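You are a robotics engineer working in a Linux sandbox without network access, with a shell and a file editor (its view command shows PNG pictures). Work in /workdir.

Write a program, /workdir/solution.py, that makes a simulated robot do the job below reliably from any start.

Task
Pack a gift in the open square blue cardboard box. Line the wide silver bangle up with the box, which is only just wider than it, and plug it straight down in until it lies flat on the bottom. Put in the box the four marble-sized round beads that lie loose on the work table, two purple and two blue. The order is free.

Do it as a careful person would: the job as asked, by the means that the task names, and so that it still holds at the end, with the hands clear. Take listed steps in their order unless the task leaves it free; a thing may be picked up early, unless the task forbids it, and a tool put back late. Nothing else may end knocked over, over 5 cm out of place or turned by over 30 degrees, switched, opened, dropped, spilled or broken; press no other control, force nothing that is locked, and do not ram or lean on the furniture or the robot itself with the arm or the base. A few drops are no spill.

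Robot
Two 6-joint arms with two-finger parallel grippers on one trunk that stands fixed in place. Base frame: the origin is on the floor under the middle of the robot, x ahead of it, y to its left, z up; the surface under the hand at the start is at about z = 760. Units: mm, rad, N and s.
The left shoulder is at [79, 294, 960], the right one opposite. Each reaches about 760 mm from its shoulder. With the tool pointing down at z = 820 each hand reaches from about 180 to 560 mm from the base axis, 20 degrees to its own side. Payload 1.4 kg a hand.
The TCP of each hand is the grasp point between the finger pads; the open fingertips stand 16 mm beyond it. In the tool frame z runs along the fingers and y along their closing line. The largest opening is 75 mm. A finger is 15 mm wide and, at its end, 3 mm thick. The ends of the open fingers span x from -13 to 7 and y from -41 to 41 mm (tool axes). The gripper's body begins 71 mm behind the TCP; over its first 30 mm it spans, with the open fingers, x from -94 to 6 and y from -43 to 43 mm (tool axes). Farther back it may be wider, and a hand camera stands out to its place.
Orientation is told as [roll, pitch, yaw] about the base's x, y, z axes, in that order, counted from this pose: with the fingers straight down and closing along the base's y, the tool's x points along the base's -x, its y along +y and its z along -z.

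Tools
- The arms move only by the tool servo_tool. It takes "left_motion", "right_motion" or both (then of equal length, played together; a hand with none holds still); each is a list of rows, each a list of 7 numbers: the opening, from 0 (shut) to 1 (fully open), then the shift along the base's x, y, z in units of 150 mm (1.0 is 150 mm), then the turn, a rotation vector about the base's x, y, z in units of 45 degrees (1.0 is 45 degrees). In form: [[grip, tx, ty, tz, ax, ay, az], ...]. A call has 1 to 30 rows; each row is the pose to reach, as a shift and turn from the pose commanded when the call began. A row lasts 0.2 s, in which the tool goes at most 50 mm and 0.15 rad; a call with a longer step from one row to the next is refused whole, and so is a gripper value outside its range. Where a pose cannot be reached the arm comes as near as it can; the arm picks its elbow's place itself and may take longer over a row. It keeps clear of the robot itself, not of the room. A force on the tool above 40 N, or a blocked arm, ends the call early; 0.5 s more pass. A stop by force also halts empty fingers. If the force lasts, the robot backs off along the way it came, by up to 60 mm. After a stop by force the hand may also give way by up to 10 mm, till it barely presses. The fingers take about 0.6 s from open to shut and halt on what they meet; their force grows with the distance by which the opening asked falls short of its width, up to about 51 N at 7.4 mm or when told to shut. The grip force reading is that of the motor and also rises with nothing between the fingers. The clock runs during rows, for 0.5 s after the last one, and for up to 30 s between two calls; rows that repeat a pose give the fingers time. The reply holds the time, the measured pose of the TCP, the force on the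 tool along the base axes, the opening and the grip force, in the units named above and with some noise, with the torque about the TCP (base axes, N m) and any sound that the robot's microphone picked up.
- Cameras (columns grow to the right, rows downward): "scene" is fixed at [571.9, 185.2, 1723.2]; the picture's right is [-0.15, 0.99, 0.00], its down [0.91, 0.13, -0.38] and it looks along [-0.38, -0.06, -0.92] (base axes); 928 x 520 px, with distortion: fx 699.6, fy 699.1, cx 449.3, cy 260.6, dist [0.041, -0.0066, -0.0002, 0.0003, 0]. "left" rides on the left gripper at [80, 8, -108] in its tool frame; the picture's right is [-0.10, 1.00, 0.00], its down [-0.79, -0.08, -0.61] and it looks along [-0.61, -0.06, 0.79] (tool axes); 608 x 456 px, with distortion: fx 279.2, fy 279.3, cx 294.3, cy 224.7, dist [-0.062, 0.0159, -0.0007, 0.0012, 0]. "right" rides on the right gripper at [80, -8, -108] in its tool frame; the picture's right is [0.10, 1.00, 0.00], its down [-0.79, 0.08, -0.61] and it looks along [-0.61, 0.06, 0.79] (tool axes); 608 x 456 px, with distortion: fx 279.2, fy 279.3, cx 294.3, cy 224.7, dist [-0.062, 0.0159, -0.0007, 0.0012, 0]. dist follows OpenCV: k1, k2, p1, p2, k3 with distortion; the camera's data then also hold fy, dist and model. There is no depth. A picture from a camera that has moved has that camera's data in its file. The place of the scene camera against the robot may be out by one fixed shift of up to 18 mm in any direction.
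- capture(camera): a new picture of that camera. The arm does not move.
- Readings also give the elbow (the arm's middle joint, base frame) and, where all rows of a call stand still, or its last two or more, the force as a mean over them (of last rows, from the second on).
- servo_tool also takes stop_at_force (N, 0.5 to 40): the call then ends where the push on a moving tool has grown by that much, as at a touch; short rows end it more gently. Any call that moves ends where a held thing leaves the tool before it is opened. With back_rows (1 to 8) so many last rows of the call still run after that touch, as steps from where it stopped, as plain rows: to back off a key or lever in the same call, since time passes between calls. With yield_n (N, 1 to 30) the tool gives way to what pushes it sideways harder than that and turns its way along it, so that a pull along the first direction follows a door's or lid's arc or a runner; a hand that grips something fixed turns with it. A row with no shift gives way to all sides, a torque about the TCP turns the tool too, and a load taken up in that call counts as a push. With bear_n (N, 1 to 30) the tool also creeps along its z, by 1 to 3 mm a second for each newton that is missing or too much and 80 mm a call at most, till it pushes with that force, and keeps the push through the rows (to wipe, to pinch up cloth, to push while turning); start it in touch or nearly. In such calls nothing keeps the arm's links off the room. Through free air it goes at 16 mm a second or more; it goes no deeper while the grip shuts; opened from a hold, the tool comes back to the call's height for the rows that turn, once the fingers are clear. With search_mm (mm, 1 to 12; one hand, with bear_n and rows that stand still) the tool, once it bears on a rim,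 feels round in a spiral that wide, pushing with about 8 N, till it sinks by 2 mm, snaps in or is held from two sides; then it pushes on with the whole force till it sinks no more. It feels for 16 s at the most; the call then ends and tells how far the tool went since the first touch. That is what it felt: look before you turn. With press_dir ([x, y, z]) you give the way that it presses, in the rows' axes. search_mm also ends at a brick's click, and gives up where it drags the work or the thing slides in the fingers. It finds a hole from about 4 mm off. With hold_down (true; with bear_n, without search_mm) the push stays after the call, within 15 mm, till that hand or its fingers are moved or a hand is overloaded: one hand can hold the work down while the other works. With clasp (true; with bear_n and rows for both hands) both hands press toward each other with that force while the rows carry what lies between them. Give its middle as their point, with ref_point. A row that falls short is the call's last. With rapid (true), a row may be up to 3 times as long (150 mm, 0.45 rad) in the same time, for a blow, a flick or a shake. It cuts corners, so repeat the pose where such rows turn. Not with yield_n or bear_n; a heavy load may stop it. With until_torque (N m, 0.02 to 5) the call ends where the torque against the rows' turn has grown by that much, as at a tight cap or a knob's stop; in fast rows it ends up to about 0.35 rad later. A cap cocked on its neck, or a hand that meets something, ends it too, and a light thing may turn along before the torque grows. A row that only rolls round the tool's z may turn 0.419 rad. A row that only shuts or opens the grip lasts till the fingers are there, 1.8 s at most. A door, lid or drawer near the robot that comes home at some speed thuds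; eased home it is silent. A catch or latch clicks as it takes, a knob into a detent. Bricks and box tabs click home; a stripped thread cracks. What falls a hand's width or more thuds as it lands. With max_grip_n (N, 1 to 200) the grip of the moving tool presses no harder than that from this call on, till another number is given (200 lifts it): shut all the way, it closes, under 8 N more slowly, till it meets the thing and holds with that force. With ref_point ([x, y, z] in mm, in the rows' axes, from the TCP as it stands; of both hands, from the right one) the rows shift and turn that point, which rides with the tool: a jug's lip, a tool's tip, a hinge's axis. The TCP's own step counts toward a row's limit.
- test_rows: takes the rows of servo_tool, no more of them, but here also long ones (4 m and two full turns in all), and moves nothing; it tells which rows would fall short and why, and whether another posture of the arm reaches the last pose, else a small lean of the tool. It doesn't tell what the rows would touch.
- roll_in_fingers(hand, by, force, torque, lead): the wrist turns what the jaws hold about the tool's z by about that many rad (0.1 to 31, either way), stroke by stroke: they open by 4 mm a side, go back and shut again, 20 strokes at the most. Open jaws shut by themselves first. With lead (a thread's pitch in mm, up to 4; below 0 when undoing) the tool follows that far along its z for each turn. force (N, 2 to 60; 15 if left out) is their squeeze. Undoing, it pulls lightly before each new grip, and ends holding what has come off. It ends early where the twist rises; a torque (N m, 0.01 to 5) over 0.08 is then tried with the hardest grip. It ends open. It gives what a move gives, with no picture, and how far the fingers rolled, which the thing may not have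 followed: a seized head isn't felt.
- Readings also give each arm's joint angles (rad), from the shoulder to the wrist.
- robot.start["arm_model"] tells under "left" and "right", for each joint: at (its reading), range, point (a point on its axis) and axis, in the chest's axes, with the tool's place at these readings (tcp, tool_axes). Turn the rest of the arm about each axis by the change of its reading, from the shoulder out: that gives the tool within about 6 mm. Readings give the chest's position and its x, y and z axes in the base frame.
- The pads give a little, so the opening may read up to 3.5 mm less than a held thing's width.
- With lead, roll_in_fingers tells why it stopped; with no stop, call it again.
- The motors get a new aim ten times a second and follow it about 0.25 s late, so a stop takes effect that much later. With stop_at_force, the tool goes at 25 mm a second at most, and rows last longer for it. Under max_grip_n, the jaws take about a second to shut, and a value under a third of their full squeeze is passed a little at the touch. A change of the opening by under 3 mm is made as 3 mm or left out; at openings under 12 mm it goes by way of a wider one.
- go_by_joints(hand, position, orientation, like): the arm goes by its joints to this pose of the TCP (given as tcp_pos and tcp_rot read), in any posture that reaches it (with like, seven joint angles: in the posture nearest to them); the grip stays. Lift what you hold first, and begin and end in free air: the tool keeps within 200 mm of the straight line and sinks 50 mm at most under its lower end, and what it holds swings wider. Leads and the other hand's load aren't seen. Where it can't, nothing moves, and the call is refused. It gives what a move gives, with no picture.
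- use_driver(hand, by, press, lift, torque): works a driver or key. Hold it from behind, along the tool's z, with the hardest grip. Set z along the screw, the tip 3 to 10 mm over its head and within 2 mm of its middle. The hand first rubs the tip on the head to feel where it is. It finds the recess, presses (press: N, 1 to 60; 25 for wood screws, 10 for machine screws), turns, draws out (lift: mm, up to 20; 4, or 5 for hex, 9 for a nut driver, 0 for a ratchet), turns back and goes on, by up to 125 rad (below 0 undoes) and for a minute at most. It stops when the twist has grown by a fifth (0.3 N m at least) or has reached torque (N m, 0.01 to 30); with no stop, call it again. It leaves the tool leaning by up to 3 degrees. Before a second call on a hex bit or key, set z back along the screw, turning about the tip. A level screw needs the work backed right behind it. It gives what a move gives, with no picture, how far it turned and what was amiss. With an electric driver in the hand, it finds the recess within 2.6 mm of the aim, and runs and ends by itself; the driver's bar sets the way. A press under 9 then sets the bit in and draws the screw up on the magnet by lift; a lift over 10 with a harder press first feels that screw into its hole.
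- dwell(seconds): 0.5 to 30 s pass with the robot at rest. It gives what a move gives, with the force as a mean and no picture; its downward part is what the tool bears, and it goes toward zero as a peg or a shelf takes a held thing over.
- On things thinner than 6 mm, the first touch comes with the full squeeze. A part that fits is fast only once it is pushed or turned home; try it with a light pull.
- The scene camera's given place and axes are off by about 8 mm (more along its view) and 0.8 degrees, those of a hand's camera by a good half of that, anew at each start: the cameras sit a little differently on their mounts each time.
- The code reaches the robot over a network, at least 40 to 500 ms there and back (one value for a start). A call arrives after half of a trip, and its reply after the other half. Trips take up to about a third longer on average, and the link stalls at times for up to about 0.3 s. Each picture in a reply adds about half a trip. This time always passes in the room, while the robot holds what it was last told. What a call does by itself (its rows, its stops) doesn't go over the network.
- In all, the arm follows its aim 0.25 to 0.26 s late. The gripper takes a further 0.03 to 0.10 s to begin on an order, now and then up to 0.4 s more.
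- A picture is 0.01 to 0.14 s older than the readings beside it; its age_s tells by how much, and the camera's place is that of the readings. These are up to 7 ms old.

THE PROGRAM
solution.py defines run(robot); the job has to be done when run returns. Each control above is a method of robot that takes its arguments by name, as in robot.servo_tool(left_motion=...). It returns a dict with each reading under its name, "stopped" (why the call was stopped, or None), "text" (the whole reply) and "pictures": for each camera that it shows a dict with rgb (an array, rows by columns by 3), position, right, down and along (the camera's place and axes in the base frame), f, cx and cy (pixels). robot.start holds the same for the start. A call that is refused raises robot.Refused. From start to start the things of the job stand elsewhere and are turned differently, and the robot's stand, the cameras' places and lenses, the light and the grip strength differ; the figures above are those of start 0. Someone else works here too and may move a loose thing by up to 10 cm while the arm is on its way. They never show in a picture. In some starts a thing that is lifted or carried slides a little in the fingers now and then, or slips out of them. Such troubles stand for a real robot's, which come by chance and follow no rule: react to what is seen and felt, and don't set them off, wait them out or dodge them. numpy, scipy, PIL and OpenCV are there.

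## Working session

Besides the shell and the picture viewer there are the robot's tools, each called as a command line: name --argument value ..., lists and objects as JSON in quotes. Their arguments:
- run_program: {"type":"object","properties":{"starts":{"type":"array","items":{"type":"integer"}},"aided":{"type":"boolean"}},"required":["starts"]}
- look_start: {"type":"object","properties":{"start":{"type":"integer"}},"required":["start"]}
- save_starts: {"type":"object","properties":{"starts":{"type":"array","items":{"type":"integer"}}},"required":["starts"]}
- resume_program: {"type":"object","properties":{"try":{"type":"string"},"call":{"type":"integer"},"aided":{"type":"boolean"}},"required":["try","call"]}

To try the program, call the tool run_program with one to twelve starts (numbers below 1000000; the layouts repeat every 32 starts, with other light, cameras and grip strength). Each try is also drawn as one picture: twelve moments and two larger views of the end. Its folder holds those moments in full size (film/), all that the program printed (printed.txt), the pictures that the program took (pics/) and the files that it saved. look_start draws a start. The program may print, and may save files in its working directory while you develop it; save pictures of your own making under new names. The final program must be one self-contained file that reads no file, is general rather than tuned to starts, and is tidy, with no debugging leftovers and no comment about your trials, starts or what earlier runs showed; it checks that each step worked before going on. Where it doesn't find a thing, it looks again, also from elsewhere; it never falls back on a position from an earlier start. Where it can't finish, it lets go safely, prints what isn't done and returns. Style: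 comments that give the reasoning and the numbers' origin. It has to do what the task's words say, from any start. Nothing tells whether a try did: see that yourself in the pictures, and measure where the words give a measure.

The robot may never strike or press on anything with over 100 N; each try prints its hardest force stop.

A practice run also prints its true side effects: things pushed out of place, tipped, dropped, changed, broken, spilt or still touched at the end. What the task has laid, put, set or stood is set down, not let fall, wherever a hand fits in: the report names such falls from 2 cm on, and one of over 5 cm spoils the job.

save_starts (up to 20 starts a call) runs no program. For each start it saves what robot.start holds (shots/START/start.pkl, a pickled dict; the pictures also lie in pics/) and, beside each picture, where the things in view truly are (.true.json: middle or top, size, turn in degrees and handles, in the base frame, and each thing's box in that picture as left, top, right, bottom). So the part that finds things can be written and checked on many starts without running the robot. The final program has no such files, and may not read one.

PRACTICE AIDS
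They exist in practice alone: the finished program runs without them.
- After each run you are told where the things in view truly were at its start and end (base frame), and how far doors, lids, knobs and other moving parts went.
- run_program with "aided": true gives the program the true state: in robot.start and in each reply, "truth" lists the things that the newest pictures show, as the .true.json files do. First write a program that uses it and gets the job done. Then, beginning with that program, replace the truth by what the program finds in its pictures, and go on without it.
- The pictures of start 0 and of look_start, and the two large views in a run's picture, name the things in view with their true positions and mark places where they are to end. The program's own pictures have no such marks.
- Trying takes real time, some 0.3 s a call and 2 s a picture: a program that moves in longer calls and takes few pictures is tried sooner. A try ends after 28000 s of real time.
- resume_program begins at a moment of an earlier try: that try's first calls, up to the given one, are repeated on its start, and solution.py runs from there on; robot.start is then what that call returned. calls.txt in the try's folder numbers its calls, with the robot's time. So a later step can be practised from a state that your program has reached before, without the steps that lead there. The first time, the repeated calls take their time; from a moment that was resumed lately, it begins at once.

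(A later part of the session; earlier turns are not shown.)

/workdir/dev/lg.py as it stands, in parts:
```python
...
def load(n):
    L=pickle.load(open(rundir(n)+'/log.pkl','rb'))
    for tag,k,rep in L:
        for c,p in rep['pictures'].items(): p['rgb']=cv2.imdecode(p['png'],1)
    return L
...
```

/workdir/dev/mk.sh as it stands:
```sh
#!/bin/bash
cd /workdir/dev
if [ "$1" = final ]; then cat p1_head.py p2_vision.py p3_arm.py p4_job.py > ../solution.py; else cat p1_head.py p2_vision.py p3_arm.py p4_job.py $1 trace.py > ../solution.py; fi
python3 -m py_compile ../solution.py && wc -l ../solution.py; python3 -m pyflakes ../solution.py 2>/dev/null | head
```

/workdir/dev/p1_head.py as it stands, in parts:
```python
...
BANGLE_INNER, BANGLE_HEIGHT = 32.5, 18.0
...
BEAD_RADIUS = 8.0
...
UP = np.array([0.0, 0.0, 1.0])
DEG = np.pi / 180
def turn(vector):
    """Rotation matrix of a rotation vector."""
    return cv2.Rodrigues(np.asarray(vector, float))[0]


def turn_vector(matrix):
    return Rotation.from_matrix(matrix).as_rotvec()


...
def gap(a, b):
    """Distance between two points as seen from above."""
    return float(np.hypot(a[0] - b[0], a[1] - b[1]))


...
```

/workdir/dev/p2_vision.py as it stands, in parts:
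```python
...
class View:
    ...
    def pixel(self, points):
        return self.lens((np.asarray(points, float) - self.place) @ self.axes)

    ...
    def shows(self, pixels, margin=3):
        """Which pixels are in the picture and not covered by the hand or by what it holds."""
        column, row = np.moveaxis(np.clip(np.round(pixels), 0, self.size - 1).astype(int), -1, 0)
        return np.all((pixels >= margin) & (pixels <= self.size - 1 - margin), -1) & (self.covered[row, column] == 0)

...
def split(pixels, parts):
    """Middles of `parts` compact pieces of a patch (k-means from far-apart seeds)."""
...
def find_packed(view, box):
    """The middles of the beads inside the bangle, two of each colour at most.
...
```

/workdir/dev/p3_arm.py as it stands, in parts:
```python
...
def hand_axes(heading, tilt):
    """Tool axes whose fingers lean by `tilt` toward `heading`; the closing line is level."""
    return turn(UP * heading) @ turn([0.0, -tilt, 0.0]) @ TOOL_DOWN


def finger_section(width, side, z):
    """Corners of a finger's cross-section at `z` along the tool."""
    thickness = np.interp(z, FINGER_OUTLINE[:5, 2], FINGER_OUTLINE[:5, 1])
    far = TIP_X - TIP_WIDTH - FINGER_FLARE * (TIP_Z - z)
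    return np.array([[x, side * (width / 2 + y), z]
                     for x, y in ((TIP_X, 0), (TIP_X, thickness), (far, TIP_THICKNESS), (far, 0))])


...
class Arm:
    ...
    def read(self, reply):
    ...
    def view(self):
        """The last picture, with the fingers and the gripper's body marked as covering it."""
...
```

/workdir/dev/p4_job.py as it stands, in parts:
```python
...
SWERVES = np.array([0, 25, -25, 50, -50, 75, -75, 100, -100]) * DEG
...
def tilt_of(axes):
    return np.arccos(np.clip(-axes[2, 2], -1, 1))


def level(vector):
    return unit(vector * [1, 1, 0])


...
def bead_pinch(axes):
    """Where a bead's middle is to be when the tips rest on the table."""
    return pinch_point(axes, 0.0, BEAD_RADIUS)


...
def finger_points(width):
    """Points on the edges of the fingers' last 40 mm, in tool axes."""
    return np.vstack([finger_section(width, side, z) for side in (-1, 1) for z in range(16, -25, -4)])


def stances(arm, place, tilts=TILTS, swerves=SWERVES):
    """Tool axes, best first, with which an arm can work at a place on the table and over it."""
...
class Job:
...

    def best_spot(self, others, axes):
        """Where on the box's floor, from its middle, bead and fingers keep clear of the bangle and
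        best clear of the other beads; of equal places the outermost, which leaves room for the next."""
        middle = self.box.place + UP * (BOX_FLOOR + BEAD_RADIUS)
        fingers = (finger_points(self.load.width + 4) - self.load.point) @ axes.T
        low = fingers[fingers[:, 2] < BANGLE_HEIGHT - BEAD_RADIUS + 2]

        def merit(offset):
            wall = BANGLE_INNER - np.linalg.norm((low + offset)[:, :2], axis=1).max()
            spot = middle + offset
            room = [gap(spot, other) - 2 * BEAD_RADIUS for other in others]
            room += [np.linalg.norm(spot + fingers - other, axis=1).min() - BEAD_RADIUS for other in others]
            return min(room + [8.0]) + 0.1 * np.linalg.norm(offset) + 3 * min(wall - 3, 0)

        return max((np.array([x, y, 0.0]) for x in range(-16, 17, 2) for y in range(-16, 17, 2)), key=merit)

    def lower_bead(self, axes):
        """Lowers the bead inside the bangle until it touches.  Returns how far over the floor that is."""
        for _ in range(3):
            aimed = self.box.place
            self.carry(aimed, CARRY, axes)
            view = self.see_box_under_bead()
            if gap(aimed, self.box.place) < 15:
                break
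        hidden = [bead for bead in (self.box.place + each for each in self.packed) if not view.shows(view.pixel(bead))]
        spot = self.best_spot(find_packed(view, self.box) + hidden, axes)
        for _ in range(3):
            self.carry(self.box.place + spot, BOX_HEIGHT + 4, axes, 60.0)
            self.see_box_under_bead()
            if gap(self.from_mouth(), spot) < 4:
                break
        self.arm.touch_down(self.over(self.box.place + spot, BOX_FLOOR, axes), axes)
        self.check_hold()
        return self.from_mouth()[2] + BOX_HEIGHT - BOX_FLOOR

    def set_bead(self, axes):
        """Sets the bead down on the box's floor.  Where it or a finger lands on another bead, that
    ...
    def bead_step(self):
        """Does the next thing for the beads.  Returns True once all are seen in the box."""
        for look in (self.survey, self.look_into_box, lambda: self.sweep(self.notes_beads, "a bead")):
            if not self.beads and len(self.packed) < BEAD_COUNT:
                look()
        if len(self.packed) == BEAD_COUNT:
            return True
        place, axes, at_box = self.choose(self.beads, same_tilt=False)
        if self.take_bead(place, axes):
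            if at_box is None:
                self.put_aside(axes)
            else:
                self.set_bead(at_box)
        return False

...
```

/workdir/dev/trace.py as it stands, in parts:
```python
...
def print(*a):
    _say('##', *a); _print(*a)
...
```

```bash
cd /workdir; dev/mk.sh; cat > dev/kicks.py <<'E'
"""box movement across each bead release, from the traces"""
import sys,re,glob,numpy as np
out=[]
for d in sorted(glob.glob('/workdir/runs/0*_start*')):
    k=int(d.split('/')[-1][:3])
    if k<int(sys.argv[1]): continue
    try: L=open(d+'/trace.txt').read().split('\n')
    except OSError: continue
    last=None; pend=None; n=0
    for l in L:
        m=re.findall(r'Box \[\s*(-?[\d.]+)\s+(-?[\d.]+)\s+(-?[\d.]+)\s*\] yaw ([\d.]+)',l)
        if m:
            b=np.array(m[-1],float)
            if pend is not None:
                out.append((np.hypot(*(b-pend[0])[:2]),abs((b[3]-pend[0][3]+45)%90-45),d.split('/')[-1],pend[1],pend[2])); pend=None
            last=b
        m=re.search(r'^\[(\d+)\].* opening (19|20|21) ',l)
        if m and last is not None: n+=1; pend=(last,n,m.group(1))
a=np.array([o[:2] for o in out]); print(len(out),'releases; shift pct 50/90/97',np.percentile(a[:,0],[50,90,97]).round(1),'turn',np.percentile(a[:,1],[50,90,97]).round(1))
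for o in sorted(out,reverse=True)[:14]: print('%.1f mm %.1f deg'%o[:2],*o[2:])
E
python3 dev/kicks.py 31
```

```text
1694 ../solution.py
237 releases; shift pct 50/90/97 [ 2.  10.4 20.6] turn [0.2 2.2 4.6]
36.4 mm 1.5 deg 038_start142 5 188
36.1 mm 1.7 deg 038_start142 3 129
31.3 mm 2.6 deg 038_start111 5 190
30.7 mm 2.5 deg 038_start111 3 127
30.2 mm 2.7 deg 037_start111 3 130
25.6 mm 4.0 deg 040_start169 4 184
23.5 mm 22.5 deg 040_start160 4 163
20.7 mm 1.8 deg 040_start175 5 172
20.3 mm 2.0 deg 040_start175 3 120
18.7 mm 2.3 deg 038_start143 5 179
18.7 mm 0.2 deg 039_start111 4 167
18.5 mm 0.9 deg 038_start141 4 153
17.6 mm 2.4 deg 038_start143 3 122
17.4 mm 3.8 deg 037_start109 4 150
```

```bash
cd /workdir; cat > dev/kicks.py <<'E'
"""box movement across each bead release in the box, from the traces"""
import sys,re,glob,numpy as np
out=[]
for d in sorted(glob.glob('/workdir/runs/0*_start*')):
    k=int(d.split('/')[-1][:3])
    if k<int(sys.argv[1]): continue
    try: L=open(d+'/trace.txt').read().split('\n')
    except OSError: continue
    last=None; pend=None; n=0; c=0; lc=0
    for l in L:
        m=re.match(r'\[(\d+)\]',l)
        if m: c=int(m.group(1))
        m=re.findall(r'Box \[\s*(-?[\d.]+)\s+(-?[\d.]+)\s+(-?[\d.]+)\s*\] yaw ([\d.]+)',l)
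        if m:
            b=np.array(m[-1],float)
            if pend is not None:
                if c-int(pend[2])<=4: out.append((np.hypot(*(b-pend[0])[:2]),abs((b[3]-pend[0][3]+45)%90-45),d.split('/')[-1],pend[1],pend[2]))
                pend=None
            last=b; lc=c
        m=re.search(r'^\[(\d+)\].* opening (19|20|21) ',l)
        if m and last is not None and c-lc<=6: n+=1; pend=(last,n,m.group(1))
a=np.array([o[:2] for o in out]); print(len(out),'releases; shift pct 50/90/97',np.percentile(a[:,0],[50,90,97]).round(1),'turn',np.percentile(a[:,1],[50,90,97]).round(1))
for o in sorted(out,reverse=True)[:14]: print('%.1f mm %.1f deg'%o[:2],*o[2:])
E
python3 dev/kicks.py 31
```

```text
204 releases; shift pct 50/90/97 [1.9 3.7 8. ] turn [0.2 1.4 5.1]
23.5 mm 22.5 deg 040_start160 4 163
13.6 mm 7.0 deg 038_start138 4 156
10.4 mm 2.2 deg 031_start78 4 235
9.5 mm 3.0 deg 038_start138 2 98
9.2 mm 7.2 deg 031_start74 4 164
8.2 mm 5.1 deg 036_start104 3 126
8.1 mm 10.6 deg 039_start128 4 248
7.6 mm 4.6 deg 036_start102 3 122
6.9 mm 6.6 deg 040_start168 3 130
6.6 mm 4.2 deg 036_start101 4 160
5.2 mm 1.0 deg 040_start162 2 99
4.5 mm 1.7 deg 038_start137 4 207
4.4 mm 2.0 deg 039_start128 2 138
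4.3 mm 2.3 deg 036_start99 2 118
```

```bash
cd /workdir/dev; cat > room.py <<'E'
"""planned room at each bead release against the kick, and what a turn of the hand would give"""
import sys,re,glob,pickle
exec(open('p1_head.py').read()+open('p2_vision.py').read()+open('p3_arm.py').read()+open('p4_job.py').read())
def plan(others,axes,point):
    fingers=(finger_points(19)-point)@axes.T; low=fingers[fingers[:,2]<BANGLE_HEIGHT-BEAD_RADIUS+2]
    def parts(o):
        wall=BANGLE_INNER-np.linalg.norm((low+o)[:,:2],axis=1).max()
        room=[gap(o,b)-16 for b in others]+[np.linalg.norm(o+fingers-b,axis=1).min()-8 for b in others]
        return min(room+[8.]),wall
    def merit(o):
        r,w=parts(o); return r+.1*np.linalg.norm(o)+3*min(w-3,0)
    o=max((np.array([x,y,0.]) for x in range(-16,17,2) for y in range(-16,17,2)),key=merit)
    return parts(o)
rows=[]
for d in sorted(glob.glob('/workdir/runs/0*_start*')):
    k=int(d.split('/')[-1][:3])
    if k<int(sys.argv[1]): continue
    try: L=open(d+'/trace.txt').read().split('\n'); T=pickle.load(open(d+'/trace.pkl','rb'))
    except OSError: continue
    V={}
    for v in T['views']:
        if v['found'] and v['info']: V.setdefault(v['n'],[]).append(v)
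    def box(n): 
        b=[x for v in V[n] for k,x in v['found'] if k=='Box']; return b[-1] if b else None
    for l in L:
        m=re.search(r'^\[(\d+)\].* opening (19|20|21) ',l)
        if not m: continue
        c=int(m.group(1))
        before=[n for n in V if c-8<=n<c and box(n)]; after=[n for n in V if c<n<=c+4 and box(n)]
        if not before or not after: continue
        wb=[n for n in before if any(k=='Bead' for v in V[n] for k,x in v['found'])]
        if not wb: continue
        n=wb[-1]; B=box(n); others=[(x[0]-B[0])*[1,1,0] for v in V[n] for k,x in v['found'] if k=='Bead']
        axes=V[n][0]['info']['axes']; b0,b1=box(before[-1]),box(after[0])
        kick=gap(b0[0],b1[0]); dy=abs((np.degrees(np.arctan2(b1[1][1,0],b1[1][0,0])-np.arctan2(b0[1][1,0],b0[1][0,0]))+45)%90-45)
        r=[plan(others,turn(UP*s*DEG)@axes,bead_pinch(axes))[0] for s in (0,25,-25,50,-50,75,-75)]
        rows.append((kick,dy,len(others),r,d.split('/')[-1]))
for r in sorted(rows,reverse=True)[:12]: print('%.1f mm %.1f deg, %d others'%r[:3],np.round(r[3],1),r[4])
for n in (1,2,3):
    R=np.array([r[3] for r in rows if r[2]==n]); print(n,len(R),'room pct 5/25/50: as is',np.percentile(R[:,0],[5,25,50]).round(1),'+-25',np.percentile(R[:,:3].max(1),[5,25,50]).round(1),'+-50',np.percentile(R[:,:5].max(1),[5,25,50]).round(1),'+-75',np.percentile(R.max(1),[5,25,50]).round(1))
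K=np.array([(r[0],r[3][0]) for r in rows])
for lo,hi in ((-9,1),(1,2),(2,3),(3,4),(4,6),(6,9)):
    s=(K[:,1]>=lo)&(K[:,1]<hi); print('room',lo,hi,s.sum(),'kicks>5:',(K[s,0]>5).sum())
E
python3 room.py 31
```

```text
23.5 mm 22.5 deg, 3 others [-0.1 -1.2 -0.3 -1.   0.1  0.4 -0.3] 040_start160
13.6 mm 7.0 deg, 3 others [ 1.6 -1.2 -0.8  0.2 -0.2  1.8  2.2] 038_start138
10.4 mm 2.2 deg, 3 others [-2.7 -3.5 -3.3 -2.1 -3.5 -1.3 -3.8] 031_start78
9.5 mm 3.0 deg, 1 others [8.  8.  8.  6.4 7.2 5.9 4.5] 038_start138
9.2 mm 7.2 deg, 3 others [-2.6 -3.   0.2 -1.1  0.1 -2.  -2. ] 031_start74
8.2 mm 5.1 deg, 2 others [-0.8  1.2  0.7 -0.8 -1.9  1.  -3.6] 036_start104
8.1 mm 10.6 deg, 3 others [-0.5 -1.  -0.2 -0.1 -0.3 -0.3  2.2] 039_start128
7.6 mm 4.6 deg, 2 others [-0.9 -0.6  3.   0.2 -0.1 -0.1  0.6] 036_start102
6.9 mm 6.5 deg, 2 others [-0.6  0.6  1.8 -1.1 -2.5  0.6 -3. ] 040_start168
6.6 mm 4.2 deg, 3 others [ 3.4  1.2  2.6  0.3 -2.1 -0.5 -1.3] 036_start101
5.3 mm 1.0 deg, 1 others [7.8 8.  8.  8.  5.8 8.  8. ] 040_start162
4.5 mm 1.6 deg, 3 others [-1.2 -0.9 -1.8 -1.3 -0.9 -0.1  0.7] 038_start137
1 51 room pct 5/25/50: as is [4.1 7.1 8. ] +-25 [5.1 7.6 8. ] +-50 [6.3 8.  8. ] +-75 [7.1 8.  8. ]
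2 55 room pct 5/25/50: as is [-3.6 -2.4 -1.6] +-25 [-2.4 -1.7 -0.7] +-50 [-0.9  0.2  0.7] +-75 [-0.7  0.2  0.7]
3 45 room pct 5/25/50: as is [-2.7 -1.6 -0.5] +-25 [-1.7 -0.7  0.1] +-50 [-1.3 -0.5  0.5] +-75 [-1.2 -0.1  0.7]
room -9 1 85 kicks>5: 7
room 1 2 6 kicks>5: 1
room 2 3 3 kicks>5: 0
room 3 4 7 kicks>5: 1
room 4 6 7 kicks>5: 0
room 6 9 43 kicks>5: 2
```

```bash
cd /workdir; cat > dev/mkprobe.py <<'E'
import pickle,sys
run,lo,hi,side=sys.argv[1],int(sys.argv[2]),int(sys.argv[3]),sys.argv[4]
T=pickle.load(open(f'/workdir/runs/{run}/trace.pkl','rb'))
calls=[(e[1],e[2]) for e in T['log'][1:] if lo<=e[1]<=hi]
src='''
SIDE=%r
CALLS=%r
def show(robot,n):
    r=robot.capture(camera=SIDE); T=r["truth"]
    b=[t for t in T if "gift" in t["name"]][0]["centre"]
    print(n,"box",[round(x,1) for x in b],[[round(t["centre"][0]-b[0]),round(t["centre"][1]-b[1]),round(t["centre"][2])] for t in T if "large" in t["name"] and abs(t["centre"][0]-b[0])<50 and abs(t["centre"][1]-b[1])<50])
def op(robot,*ws,**k):
    r=robot.servo_tool(**{SIDE+"_motion":[[w/75]+[0.]*6 for w in ws]},**k); print("  ",ws,k,"t",r["t"],r[SIDE+"_tcp_pos"],"w",r[SIDE+"_width"],"g",r[SIDE+"_grasp_force"],r[SIDE+"_force"],r.get("sound") or "")
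    show(robot,"  ")
def run(robot):
    for n,k in CALLS:
        r=robot.servo_tool(**k)
    show(robot,"before")
''' % (side,calls)
open('/workdir/solution.py','w').write(src+''.join('    '+l+'\n' for l in sys.argv[5:]))
E
python3 dev/mkprobe.py 040_start160 160 162 right 'op(robot,12.5,12.5)' 'op(robot,16,16)' 'op(robot,19.5)'; python3 - <<'E'
import pickle
T=pickle.load(open('/workdir/runs/040_start160/trace.pkl','rb'))
for e in T['log'][1:]:
    if e[1] in (163,): print(e[2]); print(e[3]['text'])
E
```

```text
{'right_motion': [[0.16666666666666666, 0.0, 0.0, 0.0, 0.0, 0.0, 0.0], [0.16666666666666666, 0.0, 0.0, 0.0, 0.0, 0.0, 0.0], [0.21333333333333335, 0.0, 0.0, 0.0, 0.0, 0.0, 0.0], [0.21333333333333335, 0.0, 0.0, 0.0, 0.0, 0.0, 0.0], [0.26, 0.0, 0.0, 0.0, 0.0, 0.0, 0.0]]}
t: 196.7
left_tcp_pos: [254.2, 513.6, 950.7]
left_tcp_rot: [-0.005, 0.04, 0.878]
left_force: [-2.4, -2.9, -1.5]
left_mean force: [-2.05, -3.31, -1.39]
left_ft_torque: [0.09, 0.01, 0.0]
left_width: 75.0
left_grasp_force: 0.1
left_joint angles: [-0.843, 0.274, 0.0, 1.637, 1.272, 1.564, 0.035]
left_elbow: [120.7, 367.9, 1214.0]
right_tcp_pos: [301.9, 101.8, 784.0]
right_tcp_rot: [0.03, -0.124, 1.012]
right_force: [0.5, -0.5, -0.3]
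right_mean force: [0.08, -0.31, 0.05]
right_ft_torque: [-0.02, -0.03, 0.0]
right_width: 21.0
right_grasp_force: 0.1
right_joint angles: [1.018, 0.998, 0.0, 1.114, 0.904, 1.541, 0.005]
right_elbow: [186.9, -93.9, 1103.1]
right joints allow a turn about the tool's z of: [2.094, -2.094]
chest position: [-0.1, -0.1, 960.0]
chest axes: [[1.0, 0.0, 0.0], [0.0, 1.0, 0.0], [0.0, 0.0, 1.0]]
```

resume_program --try "040_start160" --call 159 --aided true

```text
start 160: the program ran to its end; ended at 199 s after 10 calls; force stops 0; side effects: none; picture: runs/042_start160/film.png
truly, at the start (base frame, mm): silver bangle middle [436.0, 153.0, 769.0], turned 56.0 degrees; gift box middle [299.0, 93.0, 773.0], turned -158.0 degrees; large amethyst bead middle [273.0, -19.0, 768.0], turned 113.0 degrees; large amethyst bead middle [311.0, 436.0, 768.0], turned -63.0 degrees; large lapis bead middle [455.0, -203.0, 768.0], turned 22.0 degrees; large lapis bead middle [425.0, -38.0, 768.0], turned -152.0 degrees; chain-nose pliers middle [580.0, 147.0, 764.0], turned -90.0 degrees; round pendant blank middle [566.0, -32.0, 761.0], turned -90.0 degrees; flat-nose pliers middle [607.0, 373.0, 764.0], turned -18.0 degrees; chain-nose pliers handle middle [616.0, 155.0, 764.0], turned to -0.0 degrees (shut 17.0, open 0.0); peacock pendant middle [588.0, 47.0, 766.0], turned -90.0 degrees; flat-nose pliers handle middle [610.0, 408.0, 764.0], turned to -0.0 degrees (shut 17.0, open 0.0); stone bead link middle [609.0, 63.0, 764.0], turned 90.0 degrees; stone bead link middle [609.0, 32.0, 764.0], turned -90.0 degrees; wire-wrapped silk bead middle [633.0, 84.0, 765.0], turned -128.0 degrees; round-nose pliers handle middle [589.0, -215.0, 764.0], turned to -0.0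 degrees (shut 17.0, open 0.0)
truly, at the end (base frame, mm): silver bangle middle [309.0, 128.0, 773.0], turned 24.0 degrees; gift box middle [309.0, 128.0, 773.0], turned -168.0 degrees; large amethyst bead middle [333.0, 127.0, 772.0], turned -175.0 degrees; large amethyst bead middle [309.0, 152.0, 772.0], turned 91.0 degrees; large lapis bead middle [324.0, 146.0, 772.0], turned 166.0 degrees; large lapis bead middle [317.0, 131.0, 772.0], turned 97.0 degrees; chain-nose pliers middle [580.0, 147.0, 764.0], turned -90.0 degrees; peacock pendant middle [588.0, 47.0, 766.0], turned -90.0 degrees; round pendant blank middle [566.0, -32.0, 761.0], turned -90.0 degrees; stone bead link middle [609.0, 63.0, 764.0], turned 90.0 degrees; chain-nose pliers handle middle [616.0, 155.0, 764.0], turned to -0.0 degrees (shut 17.0, open 0.0); stone bead link middle [609.0, 32.0, 764.0], turned -90.0 degrees; wire-wrapped silk bead middle [633.0, 84.0, 765.0], turned -128.0 degrees; wire-wrapped silk bead middle [626.0, 6.0, 765.0], turned -91.0 degrees; stone bead link middle [653.0, 100.0, 764.0], turned 45.0 degrees; stone bead link middle [639.0, -18.0, 764.0], turned 174.0 degrees
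truly, parts that move: chain-nose pliers handle turns from 17 (shut) to 0 (open) degrees: -0 at the start, -0 to -0 on the way, -0 at the end; flat-nose pliers handle turns from 17 (shut) to 0 (open) degrees: -0 at the start, -0 to -0 on the way, -0 at the end; round-nose pliers handle turns from 17 (shut) to 0 (open) degrees: -0 at the start, -0 to -0 on the way, -0 at the end
before box [298.0, 107.0, 773.0] [[23, 3, 772], [-16, 18, 772], [4, 7, 772], [-5, -8, 772]]
   (12.5, 12.5) {} t 195.6 [301.3, 101.1, 783.7] w 15.0 g 18.8 [-1.1, -2.6, 0.5] 
   box [298.0, 107.0, 773.0] [[23, 3, 772], [-16, 18, 772], [4, 7, 772], [-5, -8, 772]]
   (16, 16) {} t 198.2 [302.7, 101.9, 783.8] w 14.8 g 0.0 [-0.1, -0.5, 0.4] 
   box [309.0, 128.0, 773.0] [[24, -1, 772], [0, 24, 772], [15, 18, 772], [8, 3, 772]]
   (19.5,) {} t 199.2 [302.5, 102.0, 783.8] w 19.8 g 0.1 [0.3, -0.2, 0.6] 
   box [309.0, 128.0, 773.0] [[24, -1, 772], [0, 24, 772], [15, 18, 772], [8, 3, 772]]
```

```bash
cd /workdir; python3 dev/mkprobe.py 040_start160 160 162 right 'op(robot,0,max_grip_n=8.)' 'op(robot,0,max_grip_n=3.)' 'op(robot,0,max_grip_n=1.)' 'op(robot,19)'
```

```text
(no output)
```

resume_program --try "040_start160" --call 159 --aided true

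```text
start 160: the program ran to its end; ended at 201 s after 12 calls; force stops 0; side effects: none; picture: runs/043_start160/film.png
truly, at the start (base frame, mm): silver bangle middle [436.0, 153.0, 769.0], turned 56.0 degrees; gift box middle [299.0, 93.0, 773.0], turned -158.0 degrees; large amethyst bead middle [273.0, -19.0, 768.0], turned 113.0 degrees; large amethyst bead middle [311.0, 436.0, 768.0], turned -63.0 degrees; large lapis bead middle [455.0, -203.0, 768.0], turned 22.0 degrees; large lapis bead middle [425.0, -38.0, 768.0], turned -152.0 degrees; chain-nose pliers middle [580.0, 147.0, 764.0], turned -90.0 degrees; round pendant blank middle [566.0, -32.0, 761.0], turned -90.0 degrees; flat-nose pliers middle [607.0, 373.0, 764.0], turned -18.0 degrees; chain-nose pliers handle middle [616.0, 155.0, 764.0], turned to -0.0 degrees (shut 17.0, open 0.0); peacock pendant middle [588.0, 47.0, 766.0], turned -90.0 degrees; flat-nose pliers handle middle [610.0, 408.0, 764.0], turned to -0.0 degrees (shut 17.0, open 0.0); stone bead link middle [609.0, 63.0, 764.0], turned 90.0 degrees; stone bead link middle [609.0, 32.0, 764.0], turned -90.0 degrees; wire-wrapped silk bead middle [633.0, 84.0, 765.0], turned -128.0 degrees; round-nose pliers handle middle [589.0, -215.0, 764.0], turned to -0.0 degrees (shut 17.0, open 0.0)
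truly, at the end (base frame, mm): silver bangle middle [309.0, 128.0, 773.0], turned 18.0 degrees; gift box middle [308.0, 127.0, 773.0], turned -173.0 degrees; large amethyst bead middle [333.0, 128.0, 772.0], turned -173.0 degrees; large amethyst bead middle [301.0, 150.0, 772.0], turned 92.0 degrees; large lapis bead middle [327.0, 143.0, 772.0], turned 167.0 degrees; large lapis bead middle [310.0, 129.0, 772.0], turned 147.0 degrees; chain-nose pliers middle [580.0, 147.0, 764.0], turned -90.0 degrees; peacock pendant middle [588.0, 47.0, 766.0], turned -90.0 degrees; round pendant blank middle [566.0, -32.0, 761.0], turned -90.0 degrees; stone bead link middle [609.0, 63.0, 764.0], turned 90.0 degrees; chain-nose pliers handle middle [616.0, 155.0, 764.0], turned to -0.0 degrees (shut 17.0, open 0.0); stone bead link middle [609.0, 32.0, 764.0], turned -90.0 degrees; wire-wrapped silk bead middle [633.0, 84.0, 765.0], turned -128.0 degrees; wire-wrapped silk bead middle [626.0, 6.0, 765.0], turned -91.0 degrees; stone bead link middle [653.0, 100.0, 764.0], turned 45.0 degrees; stone bead link middle [639.0, -18.0, 764.0], turned 174.0 degrees
truly, parts that move: chain-nose pliers handle turns from 17 (shut) to 0 (open) degrees: -0 at the start, -0 to -0 on the way, -0 at the end; flat-nose pliers handle turns from 17 (shut) to 0 (open) degrees: -0 at the start, -0 to -0 on the way, -0 at the end; round-nose pliers handle turns from 17 (shut) to 0 (open) degrees: -0 at the start, -0 to -0 on the way, -0 at the end
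before box [298.0, 107.0, 773.0] [[23, 3, 772], [-16, 18, 772], [4, 7, 772], [-5, -8, 772]]
   (0,) {'max_grip_n': 8.0} t 195.9 [302.0, 102.3, 783.7] w 15.0 g 10.1 [1.5, 1.5, 0.2] 
   box [298.0, 107.0, 773.0] [[23, 3, 772], [-16, 18, 772], [4, 9, 772], [-5, -8, 772]]
   (0,) {'max_grip_n': 3.0} t 197.4 [302.1, 102.2, 783.7] w 15.0 g 5.4 [0.0, 0.4, 0.4] 
   box [298.0, 107.0, 773.0] [[23, 3, 772], [-16, 18, 772], [4, 9, 772], [-5, -8, 772]]
   (0,) {'max_grip_n': 1.0} t 199.0 [301.8, 102.5, 783.9] w 15.0 g 4.9 [1.7, 4.1, -1.2] 
   box [298.0, 107.0, 773.0] [[23, 3, 772], [-16, 18, 772], [4, 9, 772], [-5, -8, 772]]
   (19,) {} t 200.4 [301.9, 101.8, 783.9] w 19.0 g 0.0 [-1.0, -1.6, 0.2] 
   box [308.0, 127.0, 773.0] [[25, 1, 772], [-7, 23, 772], [19, 16, 772], [2, 2, 772]]
```

```bash
cd /workdir; python3 dev/mkprobe.py 040_start160 160 162 right 'mv=lambda x,y,z: print(robot.servo_tool(right_motion=[[0,x*s/150,y*s/150,z*s/150,0,0,0] for s in (.5,1,1)])["right_tcp_pos"])' 'mv(0,0,10)' 'show(robot,"lifted")' 'op(robot,19)'
```

```text
(no output)
```

resume_program --try "040_start160" --call 159 --aided true

```text
start 160: the program ran to its end; ended at 197 s after 8 calls; force stops 0; side effects: none; picture: runs/044_start160/film.png
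truly, at the start (base frame, mm): silver bangle middle [436.0, 153.0, 769.0], turned 56.0 degrees; gift box middle [299.0, 93.0, 773.0], turned -158.0 degrees; large amethyst bead middle [273.0, -19.0, 768.0], turned 113.0 degrees; large amethyst bead middle [311.0, 436.0, 768.0], turned -63.0 degrees; large lapis bead middle [455.0, -203.0, 768.0], turned 22.0 degrees; large lapis bead middle [425.0, -38.0, 768.0], turned -152.0 degrees; chain-nose pliers middle [580.0, 147.0, 764.0], turned -90.0 degrees; round pendant blank middle [566.0, -32.0, 761.0], turned -90.0 degrees; flat-nose pliers middle [607.0, 373.0, 764.0], turned -18.0 degrees; chain-nose pliers handle middle [616.0, 155.0, 764.0], turned to -0.0 degrees (shut 17.0, open 0.0); peacock pendant middle [588.0, 47.0, 766.0], turned -90.0 degrees; flat-nose pliers handle middle [610.0, 408.0, 764.0], turned to -0.0 degrees (shut 17.0, open 0.0); stone bead link middle [609.0, 63.0, 764.0], turned 90.0 degrees; stone bead link middle [609.0, 32.0, 764.0], turned -90.0 degrees; wire-wrapped silk bead middle [633.0, 84.0, 765.0], turned -128.0 degrees; round-nose pliers handle middle [589.0, -215.0, 764.0], turned to -0.0 degrees (shut 17.0, open 0.0)
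truly, at the end (base frame, mm): silver bangle middle [305.0, 125.0, 773.0], turned 34.0 degrees; gift box middle [305.0, 125.0, 773.0], turned -158.0 degrees; large amethyst bead middle [327.0, 132.0, 772.0], turned -170.0 degrees; large lapis bead middle [313.0, 145.0, 772.0], turned -104.0 degrees; large lapis bead middle [304.0, 118.0, 772.0], turned -159.0 degrees; chain-nose pliers middle [580.0, 147.0, 764.0], turned -90.0 degrees; peacock pendant middle [588.0, 47.0, 766.0], turned -90.0 degrees; round pendant blank middle [566.0, -32.0, 761.0], turned -90.0 degrees; stone bead link middle [609.0, 63.0, 764.0], turned 90.0 degrees; stone bead link middle [609.0, 32.0, 764.0], turned -90.0 degrees; chain-nose pliers handle middle [616.0, 155.0, 764.0], turned to -0.0 degrees (shut 17.0, open 0.0); wire-wrapped silk bead middle [633.0, 84.0, 765.0], turned -128.0 degrees; wire-wrapped silk bead middle [626.0, 6.0, 765.0], turned -91.0 degrees; stone bead link middle [653.0, 100.0, 764.0], turned 45.0 degrees; stone bead link middle [639.0, -18.0, 764.0], turned 174.0 degrees; lobster clasp middle [659.0, 43.0, 762.0], turned -32.0 degrees
truly, parts that move: chain-nose pliers handle turns from 17 (shut) to 0 (open) degrees: -0 at the start, -0 to -0 on the way, -0 at the end; flat-nose pliers handle turns from 17 (shut) to 0 (open) degrees: -0 at the start, -0 to -0 on the way, -0 at the end; round-nose pliers handle turns from 17 (shut) to 0 (open) degrees: -0 at the start, -0 to -0 on the way, -0 at the end
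before box [298.0, 107.0, 773.0] [[23, 3, 772], [-16, 18, 772], [4, 7, 772], [-5, -8, 772]]
[299.9, 98.9, 786.3]
lifted box [298.0, 107.0, 773.0] [[23, 3, 772], [-16, 18, 772], [2, 5, 774], [-6, -9, 772]]
   (19,) {} t 197.3 [299.8, 99.1, 786.5] w 19.0 g 0.0 [0.4, -0.1, -1.0] 
   box [305.0, 125.0, 773.0] [[22, 7, 772], [8, 20, 772], [-1, -7, 772]]
```

```bash
cd /workdir; dev/mk.sh >/dev/null; cd dev; grep -n "FINGER_OUTLINE *=" -A4 p2_vision.py; cat > pack.py <<'E'
"""2D Monte Carlo of rules for choosing a bead's spot"""
import sys
exec(open('p1_head.py').read()+open('p2_vision.py').read()+open('p3_arm.py').read()+open('p4_job.py').read())
R=BANGLE_INNER-BEAD_RADIUS
G=np.array([[x,y,0.] for x in range(-20,21,2) for y in range(-20,21,2)])
def fing(w,axes):
    return (finger_points(w)-bead_pinch(axes))@axes.T
def dense(w,axes):
    P=[]
    for side in(-1,1):
        for z in range(16,-6,-2):
            q=finger_section(w,side,z); P+=[np.linspace(q[i],q[(i+1)%4],n,endpoint=False) for i,n in enumerate((2,10,2,10))]
    return (np.vstack(P)-bead_pinch(axes))@axes.T
def terms(others,axes,w=19,f=fing):
    F=f(w,axes); low=F[F[:,2]<12]
    wall=BANGLE_INNER-np.linalg.norm((low[None]+G[:,None])[...,:2],axis=2).max(1)
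    rooms=[np.minimum(np.linalg.norm(G-b,axis=1)-16,np.linalg.norm(G[:,None]+low[None]-b,axis=2).min(1)-8) for b in others]
    return wall,np.array(rooms+[np.full(len(G),99.)])
def m0(o,axes):
    wall,r=terms(o,axes); return np.minimum(r.min(0),8)+.1*np.linalg.norm(G,axis=1)+3*np.minimum(wall-3,0)-99*(np.abs(G).max(1)>16)
def mk(cap=8,side=0,out=.1,wl=3,trap=0,f=fing,lat=0):
    def m(o,axes):
        wall,r=terms(o,axes,f=f); v=np.minimum(r.min(0),cap)+out*np.linalg.norm(G,axis=1)+3*np.minimum(wall-wl,0)+side*G@level(axes[:,0])+lat*np.abs(G@axes[:,1])
        if trap:
            F=f(19,axes); F=F[F[:,2]<6]
            for b in o:
                c=np.linalg.norm(G[:,None]+F[None]-b,axis=2).min(1)-8
                d=axes[:,1]*np.sign((b-G)@axes[:,1])[:,None]
                pushed=b+d*np.maximum(5-c,0)[:,None]
                v=v-trap*np.maximum(np.linalg.norm(pushed,axis=1)-max(R,np.linalg.norm(b)),0)
        return v
    return m
def settle(B,F,held):
    B=B.copy()
    for it in range(40):
        res=np.zeros(len(B))
        for i in range(len(B)):
            d=B[i]-F; n=np.linalg.norm(d,axis=1); j=n.argmin()
            for v,over in [(d[j],8-n[j]),(B[i]-held,16-gap(B[i],held))]+[(B[i]-B[k],(16-gap(B[i],B[k]))/2) for k in range(len(B)) if k!=i]:
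                if over>0: B[i]+=level(v+1e-6)*min(over,1); res[i]=max(res[i],over)
            n=np.linalg.norm(B[i])
            if n>R: B[i]*=R/n
        if res.max(initial=0)<.05: break
    return B,res
def trial(m,rng):
    B=np.zeros((0,3)); out=[]; heads=[-40*DEG,55*DEG]; k=rng.choice([0,1,2,3,4,4,4,4,2,3])
    for i in range(4):
        axes=hand_axes(heads[i>=k]+rng.normal()*.02,10*DEG)
        s=G[m(list(B+rng.normal(size=B.shape)*[.7,.7,0]),axes).argmax()]+rng.normal(size=3)*[1.7,1.7,0]
        F=dense(15,axes)+s; wallhit=np.linalg.norm(F[F[:,2]<10][:,:2],axis=1).max()>BANGLE_INNER
        over=max([8-np.linalg.norm(F-b,axis=1).min() for b in B]+[16-gap(b,s) for b in B]+[0])
        B1,_=settle(B,F,s); B2,res=settle(B1,dense(24,axes)+s,s)
        out.append((wallhit,over>4,(res>1).any(),(res>1).sum()>1,(res>3).any()))
        B=B2+(B2-B1)*rng.uniform(0,3)+(B1-B)*rng.uniform(0,1)
        B=np.vstack([B,s+rng.normal(size=3)*[2.5,2.5,0]]); B,_=settle(B,np.array([[999.,0,0]]),np.array([999.,0,0]))
    return np.sum(out,0)
if __name__=='__main__':
  for name in sys.argv[2:]:
    rng=np.random.default_rng(1); m=eval(name)
    print('%-50s wall hit, overlap>4, trap>1, double trap, trap>3 per run:'%name,np.mean([trial(m,rng) for _ in range(int(sys.argv[1]))],0).round(3),flush=True)
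E
(OMP_NUM_THREADS=1 timeout 550 python3 pack.py 200 m0 'mk()' 'mk(cap=3)' 'mk(cap=3,side=.2)' 'mk(cap=3,side=.2,trap=1)' 'mk(trap=1)' > a.txt & OMP_NUM_THREADS=1 timeout 550 python3 pack.py 200 'mk(cap=3,side=.2,wl=2)' 'mk(cap=2,side=.3,out=0)' 'mk(cap=3,side=.2,trap=2)' 'mk(cap=3,side=.2,trap=1,f=dense)' > b.txt; wait); cat a.txt b.txt
```

```text
180:FINGER_OUTLINE = np.array([[7.6, 18.2, -38], [7.4, 12.5, -24], [7.3, 7.5, -11.4], [7.1, 5.05, 3], [7, 2.9, 16],
181-                           [7, 0, 16], [-4.6, 0, 16], [-21.8, 0.2, -4], [-38, 1.5, -22]])
182-
183-
184-def finger_outline(width):Traceback (most recent call last):
  File "/workdir/dev/pack.py", line 60, in <module>
    print('%-50s wall hit, overlap>4, trap>1, double trap, trap>3 per run:'%name,np.mean([trial(m,rng) for _ in range(int(sys.argv[1]))],0).round(3),flush=True)
                                                                                          ~~~~~^^^^^^^
  File "/workdir/dev/pack.py", line 48, in trial
    axes=hand_axes(heads[i>=k]+rng.normal()*.02,10*DEG)
                   ~~~~~^^^^^^
TypeError: list indices must be integers or slices, not numpy.bool
Traceback (most recent call last):
  File "/workdir/dev/pack.py", line 60, in <module>
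    print('%-50s wall hit, overlap>4, trap>1, double trap, trap>3 per run:'%name,np.mean([trial(m,rng) for _ in range(int(sys.argv[1]))],0).round(3),flush=True)
                                                                                          ~~~~~^^^^^^^
  File "/workdir/dev/pack.py", line 48, in trial
    axes=hand_axes(heads[i>=k]+rng.normal()*.02,10*DEG)
                   ~~~~~^^^^^^
TypeError: list indices must be integers or slices, not numpy.bool
```

```bash
cd /workdir/dev; sed -i 's/heads\[i>=k\]/heads[int(i>=k)]/' pack.py
(OMP_NUM_THREADS=1 timeout 550 python3 pack.py 200 m0 'mk()' 'mk(cap=3)' 'mk(cap=3,side=.2)' 'mk(cap=3,side=.2,trap=1)' 'mk(trap=1)' > a.txt & OMP_NUM_THREADS=1 timeout 550 python3 pack.py 200 'mk(cap=3,side=.2,wl=2)' 'mk(cap=2,side=.3,out=0)' 'mk(cap=3,side=.2,trap=2)' 'mk(cap=3,side=.2,trap=1,f=dense)' > b.txt; wait); cat a.txt b.txt
```

```text
m0                                                 wall hit, overlap>4, trap>1, double trap, trap>3 per run: [0.03  0.74  0.2   0.    0.155]
mk()                                               wall hit, overlap>4, trap>1, double trap, trap>3 per run: [0.03  0.74  0.2   0.    0.155]
mk(cap=3)                                          wall hit, overlap>4, trap>1, double trap, trap>3 per run: [0.03  0.775 0.21  0.    0.16 ]
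mk(cap=3,side=.2)                                  wall hit, overlap>4, trap>1, double trap, trap>3 per run: [0.025 0.81  0.285 0.    0.2  ]
mk(cap=3,side=.2,trap=1)                           wall hit, overlap>4, trap>1, double trap, trap>3 per run: [0.025 0.855 0.115 0.    0.07 ]
mk(trap=1)                                         wall hit, overlap>4, trap>1, double trap, trap>3 per run: [0.035 0.825 0.11  0.    0.06 ]
mk(cap=3,side=.2,wl=2)                             wall hit, overlap>4, trap>1, double trap, trap>3 per run: [0.075 0.8   0.17  0.    0.09 ]
mk(cap=2,side=.3,out=0)                            wall hit, overlap>4, trap>1, double trap, trap>3 per run: [0.01 0.95 0.39 0.   0.27]
mk(cap=3,side=.2,trap=2)                           wall hit, overlap>4, trap>1, double trap, trap>3 per run: [0.025 0.865 0.125 0.    0.075]
mk(cap=3,side=.2,trap=1,f=dense)                   wall hit, overlap>4, trap>1, double trap, trap>3 per run: [0.01  0.94  0.085 0.    0.045]
```

```bash
cd /workdir/dev; python3 - <<'E'
s=open('pack.py').read()
s=s.replace("axes=hand_axes(heads[int(i>=k)]+rng.normal()*.02,10*DEG)\n        s=G[m(list(B+rng.normal(size=B.shape)*[.7,.7,0]),axes).argmax()]+rng.normal(size=3)*[1.7,1.7,0]",
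"""h=heads[int(i>=k)]+rng.normal()*.02; seen=list(B+rng.normal(size=B.shape)*[.7,.7,0])
        V=[m(seen,hand_axes(h+sw*DEG,TILT*DEG)) for sw in SW]; j=np.argmax([v.max()-.01*abs(sw) for v,sw in zip(V,SW)]); axes=hand_axes(h+SW[j]*DEG,TILT*DEG)
        s=G[V[j].argmax()]+rng.normal(size=3)*[1.7,1.7,0]""")
s=s.replace("def trial(","TILT=10; SW=[0]\ndef cfg(m,tilt=10,sw=(0,)):\n    global TILT,SW; TILT,SW=tilt,sw; return m\ndef trial(")
s=s.replace("def settle(","""def ahead(m,wt=1):
    def g(o,axes):
        v=m(o,axes)
        if len(o)<3:
            top=np.argsort(-v)[:60:2]; w=np.full(len(G),-999.)
            for i in top: w[i]=min(v[i],4.5)+wt*min(m(o+[G[i]],axes).max(),4.5)+.05*v[i]
            return w
        return v
    return g
def settle(""")
open('pack.py','w').write(s)
E
(OMP_NUM_THREADS=1 timeout 570 python3 pack.py 200 'cfg(mk(trap=1),20)' 'cfg(mk(trap=1),15)' 'cfg(mk(trap=1),10,(0,25,-25,50,-50))' 'cfg(mk(trap=1,wl=1.5))' 'cfg(mk(trap=.5))' 'cfg(mk(trap=1,out=.3))' 'cfg(mk(trap=1,lat=.3))' > a.txt & OMP_NUM_THREADS=1 timeout 570 python3 pack.py 150 'cfg(ahead(mk(trap=1)))' 'cfg(mk(trap=1,side=-.3))' 'cfg(mk(trap=1,wl=1.5,out=.3))' > b.txt; wait); cat a.txt b.txt
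```

```text
cfg(mk(trap=1),20)                                 wall hit, overlap>4, trap>1, double trap, trap>3 per run: [0.01  0.74  0.175 0.    0.055]
cfg(mk(trap=1),15)                                 wall hit, overlap>4, trap>1, double trap, trap>3 per run: [0.01  0.77  0.095 0.    0.025]
cfg(mk(trap=1),10,(0,25,-25,50,-50))               wall hit, overlap>4, trap>1, double trap, trap>3 per run: [0.015 0.32  0.04  0.    0.015]
cfg(mk(trap=1,wl=1.5))                             wall hit, overlap>4, trap>1, double trap, trap>3 per run: [0.255 0.475 0.085 0.    0.035]
cfg(mk(trap=.5))                                   wall hit, overlap>4, trap>1, double trap, trap>3 per run: [0.035 0.775 0.145 0.    0.115]
cfg(mk(trap=1,out=.3))                             wall hit, overlap>4, trap>1, double trap, trap>3 per run: [0.07  0.67  0.09  0.    0.045]
cfg(mk(trap=1,lat=.3))                             wall hit, overlap>4, trap>1, double trap, trap>3 per run: [0.035 0.82  0.17  0.    0.095]
cfg(ahead(mk(trap=1)))                             wall hit, overlap>4, trap>1, double trap, trap>3 per run: [0.033 0.793 0.207 0.    0.1  ]
cfg(mk(trap=1,side=-.3))                           wall hit, overlap>4, trap>1, double trap, trap>3 per run: [0.113 1.253 0.147 0.    0.08 ]
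cfg(mk(trap=1,wl=1.5,out=.3))                      wall hit, overlap>4, trap>1, double trap, trap>3 per run: [0.307 0.387 0.04  0.    0.02 ]
```

```bash
cd /workdir/dev; cp p4_job.py p4_v11.py; python3 - <<'E'
s=open('p4_job.py').read()
a=s.index("    def best_spot(self, others, axes):"); b=s.index("    def lower_bead(self, axes):")
s=s[:a]+'''    def best_spot(self, others, axes):
        """Where on the box's floor bead and fingers keep clear of the bangle and best clear of the
        other beads; of equal places the outermost, which leaves room for the next.  Places count
        from the box's middle.  Returns the spot and its merit, which is about the room in mm."""
        fingers = (finger_points(self.load.width + 4) - self.load.point) @ axes.T
        low = fingers[fingers[:, 2] < BANGLE_HEIGHT - BEAD_RADIUS + 2]
        others = [other * [1, 1, 0] for other in others]

        def merit(spot):
            wall = BANGLE_INNER - np.linalg.norm((low + spot)[:, :2], axis=1).max()
            room, wedged = 8.0, 0.0
            for other in others:
                beside = np.linalg.norm(spot + low - other, axis=1).min() - BEAD_RADIUS
                room = min(room, beside, gap(spot, other) - 2 * BEAD_RADIUS)
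                # With its overshoot and the arm's error, an opening finger may come 5 mm farther.  A
                # neighbour then rolls aside; but if the bangle stops it, the light box is thrown.
                rolled = other + axes[:, 1] * np.copysign(max(5 - beside, 0), (other - spot) @ axes[:, 1])
                wedged += max(np.linalg.norm(rolled) - (BANGLE_INNER - BEAD_RADIUS), 0)
            return room - wedged + 0.1 * np.linalg.norm(spot) + 3 * min(wall - 3, 0)

        spot = max((np.array([x, y, 0.0]) for x in range(-16, 17, 2) for y in range(-16, 17, 2)), key=merit)
        return spot, merit(spot)

    def best_turn(self, axes):
        """These tool axes, or ones turned by up to 50 degrees if that gains room: 1 mm for 1 rad."""
        def merit(turned):
            return self.best_spot(self.packed, turned)[1] - np.linalg.norm(turn_vector(turned @ axes.T))

        return max((axes, *stances(self.arm, self.box.place, [tilt_of(axes)], SWERVES[1:5])), key=merit)

'''+s[b:]
s=s.replace('''        hidden = [bead for bead in (self.box.place + each for each in self.packed) if not view.shows(view.pixel(bead))]
        spot = self.best_spot(find_packed(view, self.box) + hidden, axes)
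''','''        hidden = [bead for bead in self.packed if not view.shows(view.pixel(self.box.place + bead))]
        spot, _ = self.best_spot([bead - self.box.place for bead in find_packed(view, self.box)] + hidden, axes)
''')
s=s.replace("                self.set_bead(at_box)\n","                self.set_bead(self.best_turn(at_box))\n")
open('p4_job.py','w').write(s)
E
diff p4_v11.py p4_job.py | grep -c '^[<>]'; awk 'length>120' p4_job.py; ./mk.sh
```

```text
40
1708 ../solution.py
```

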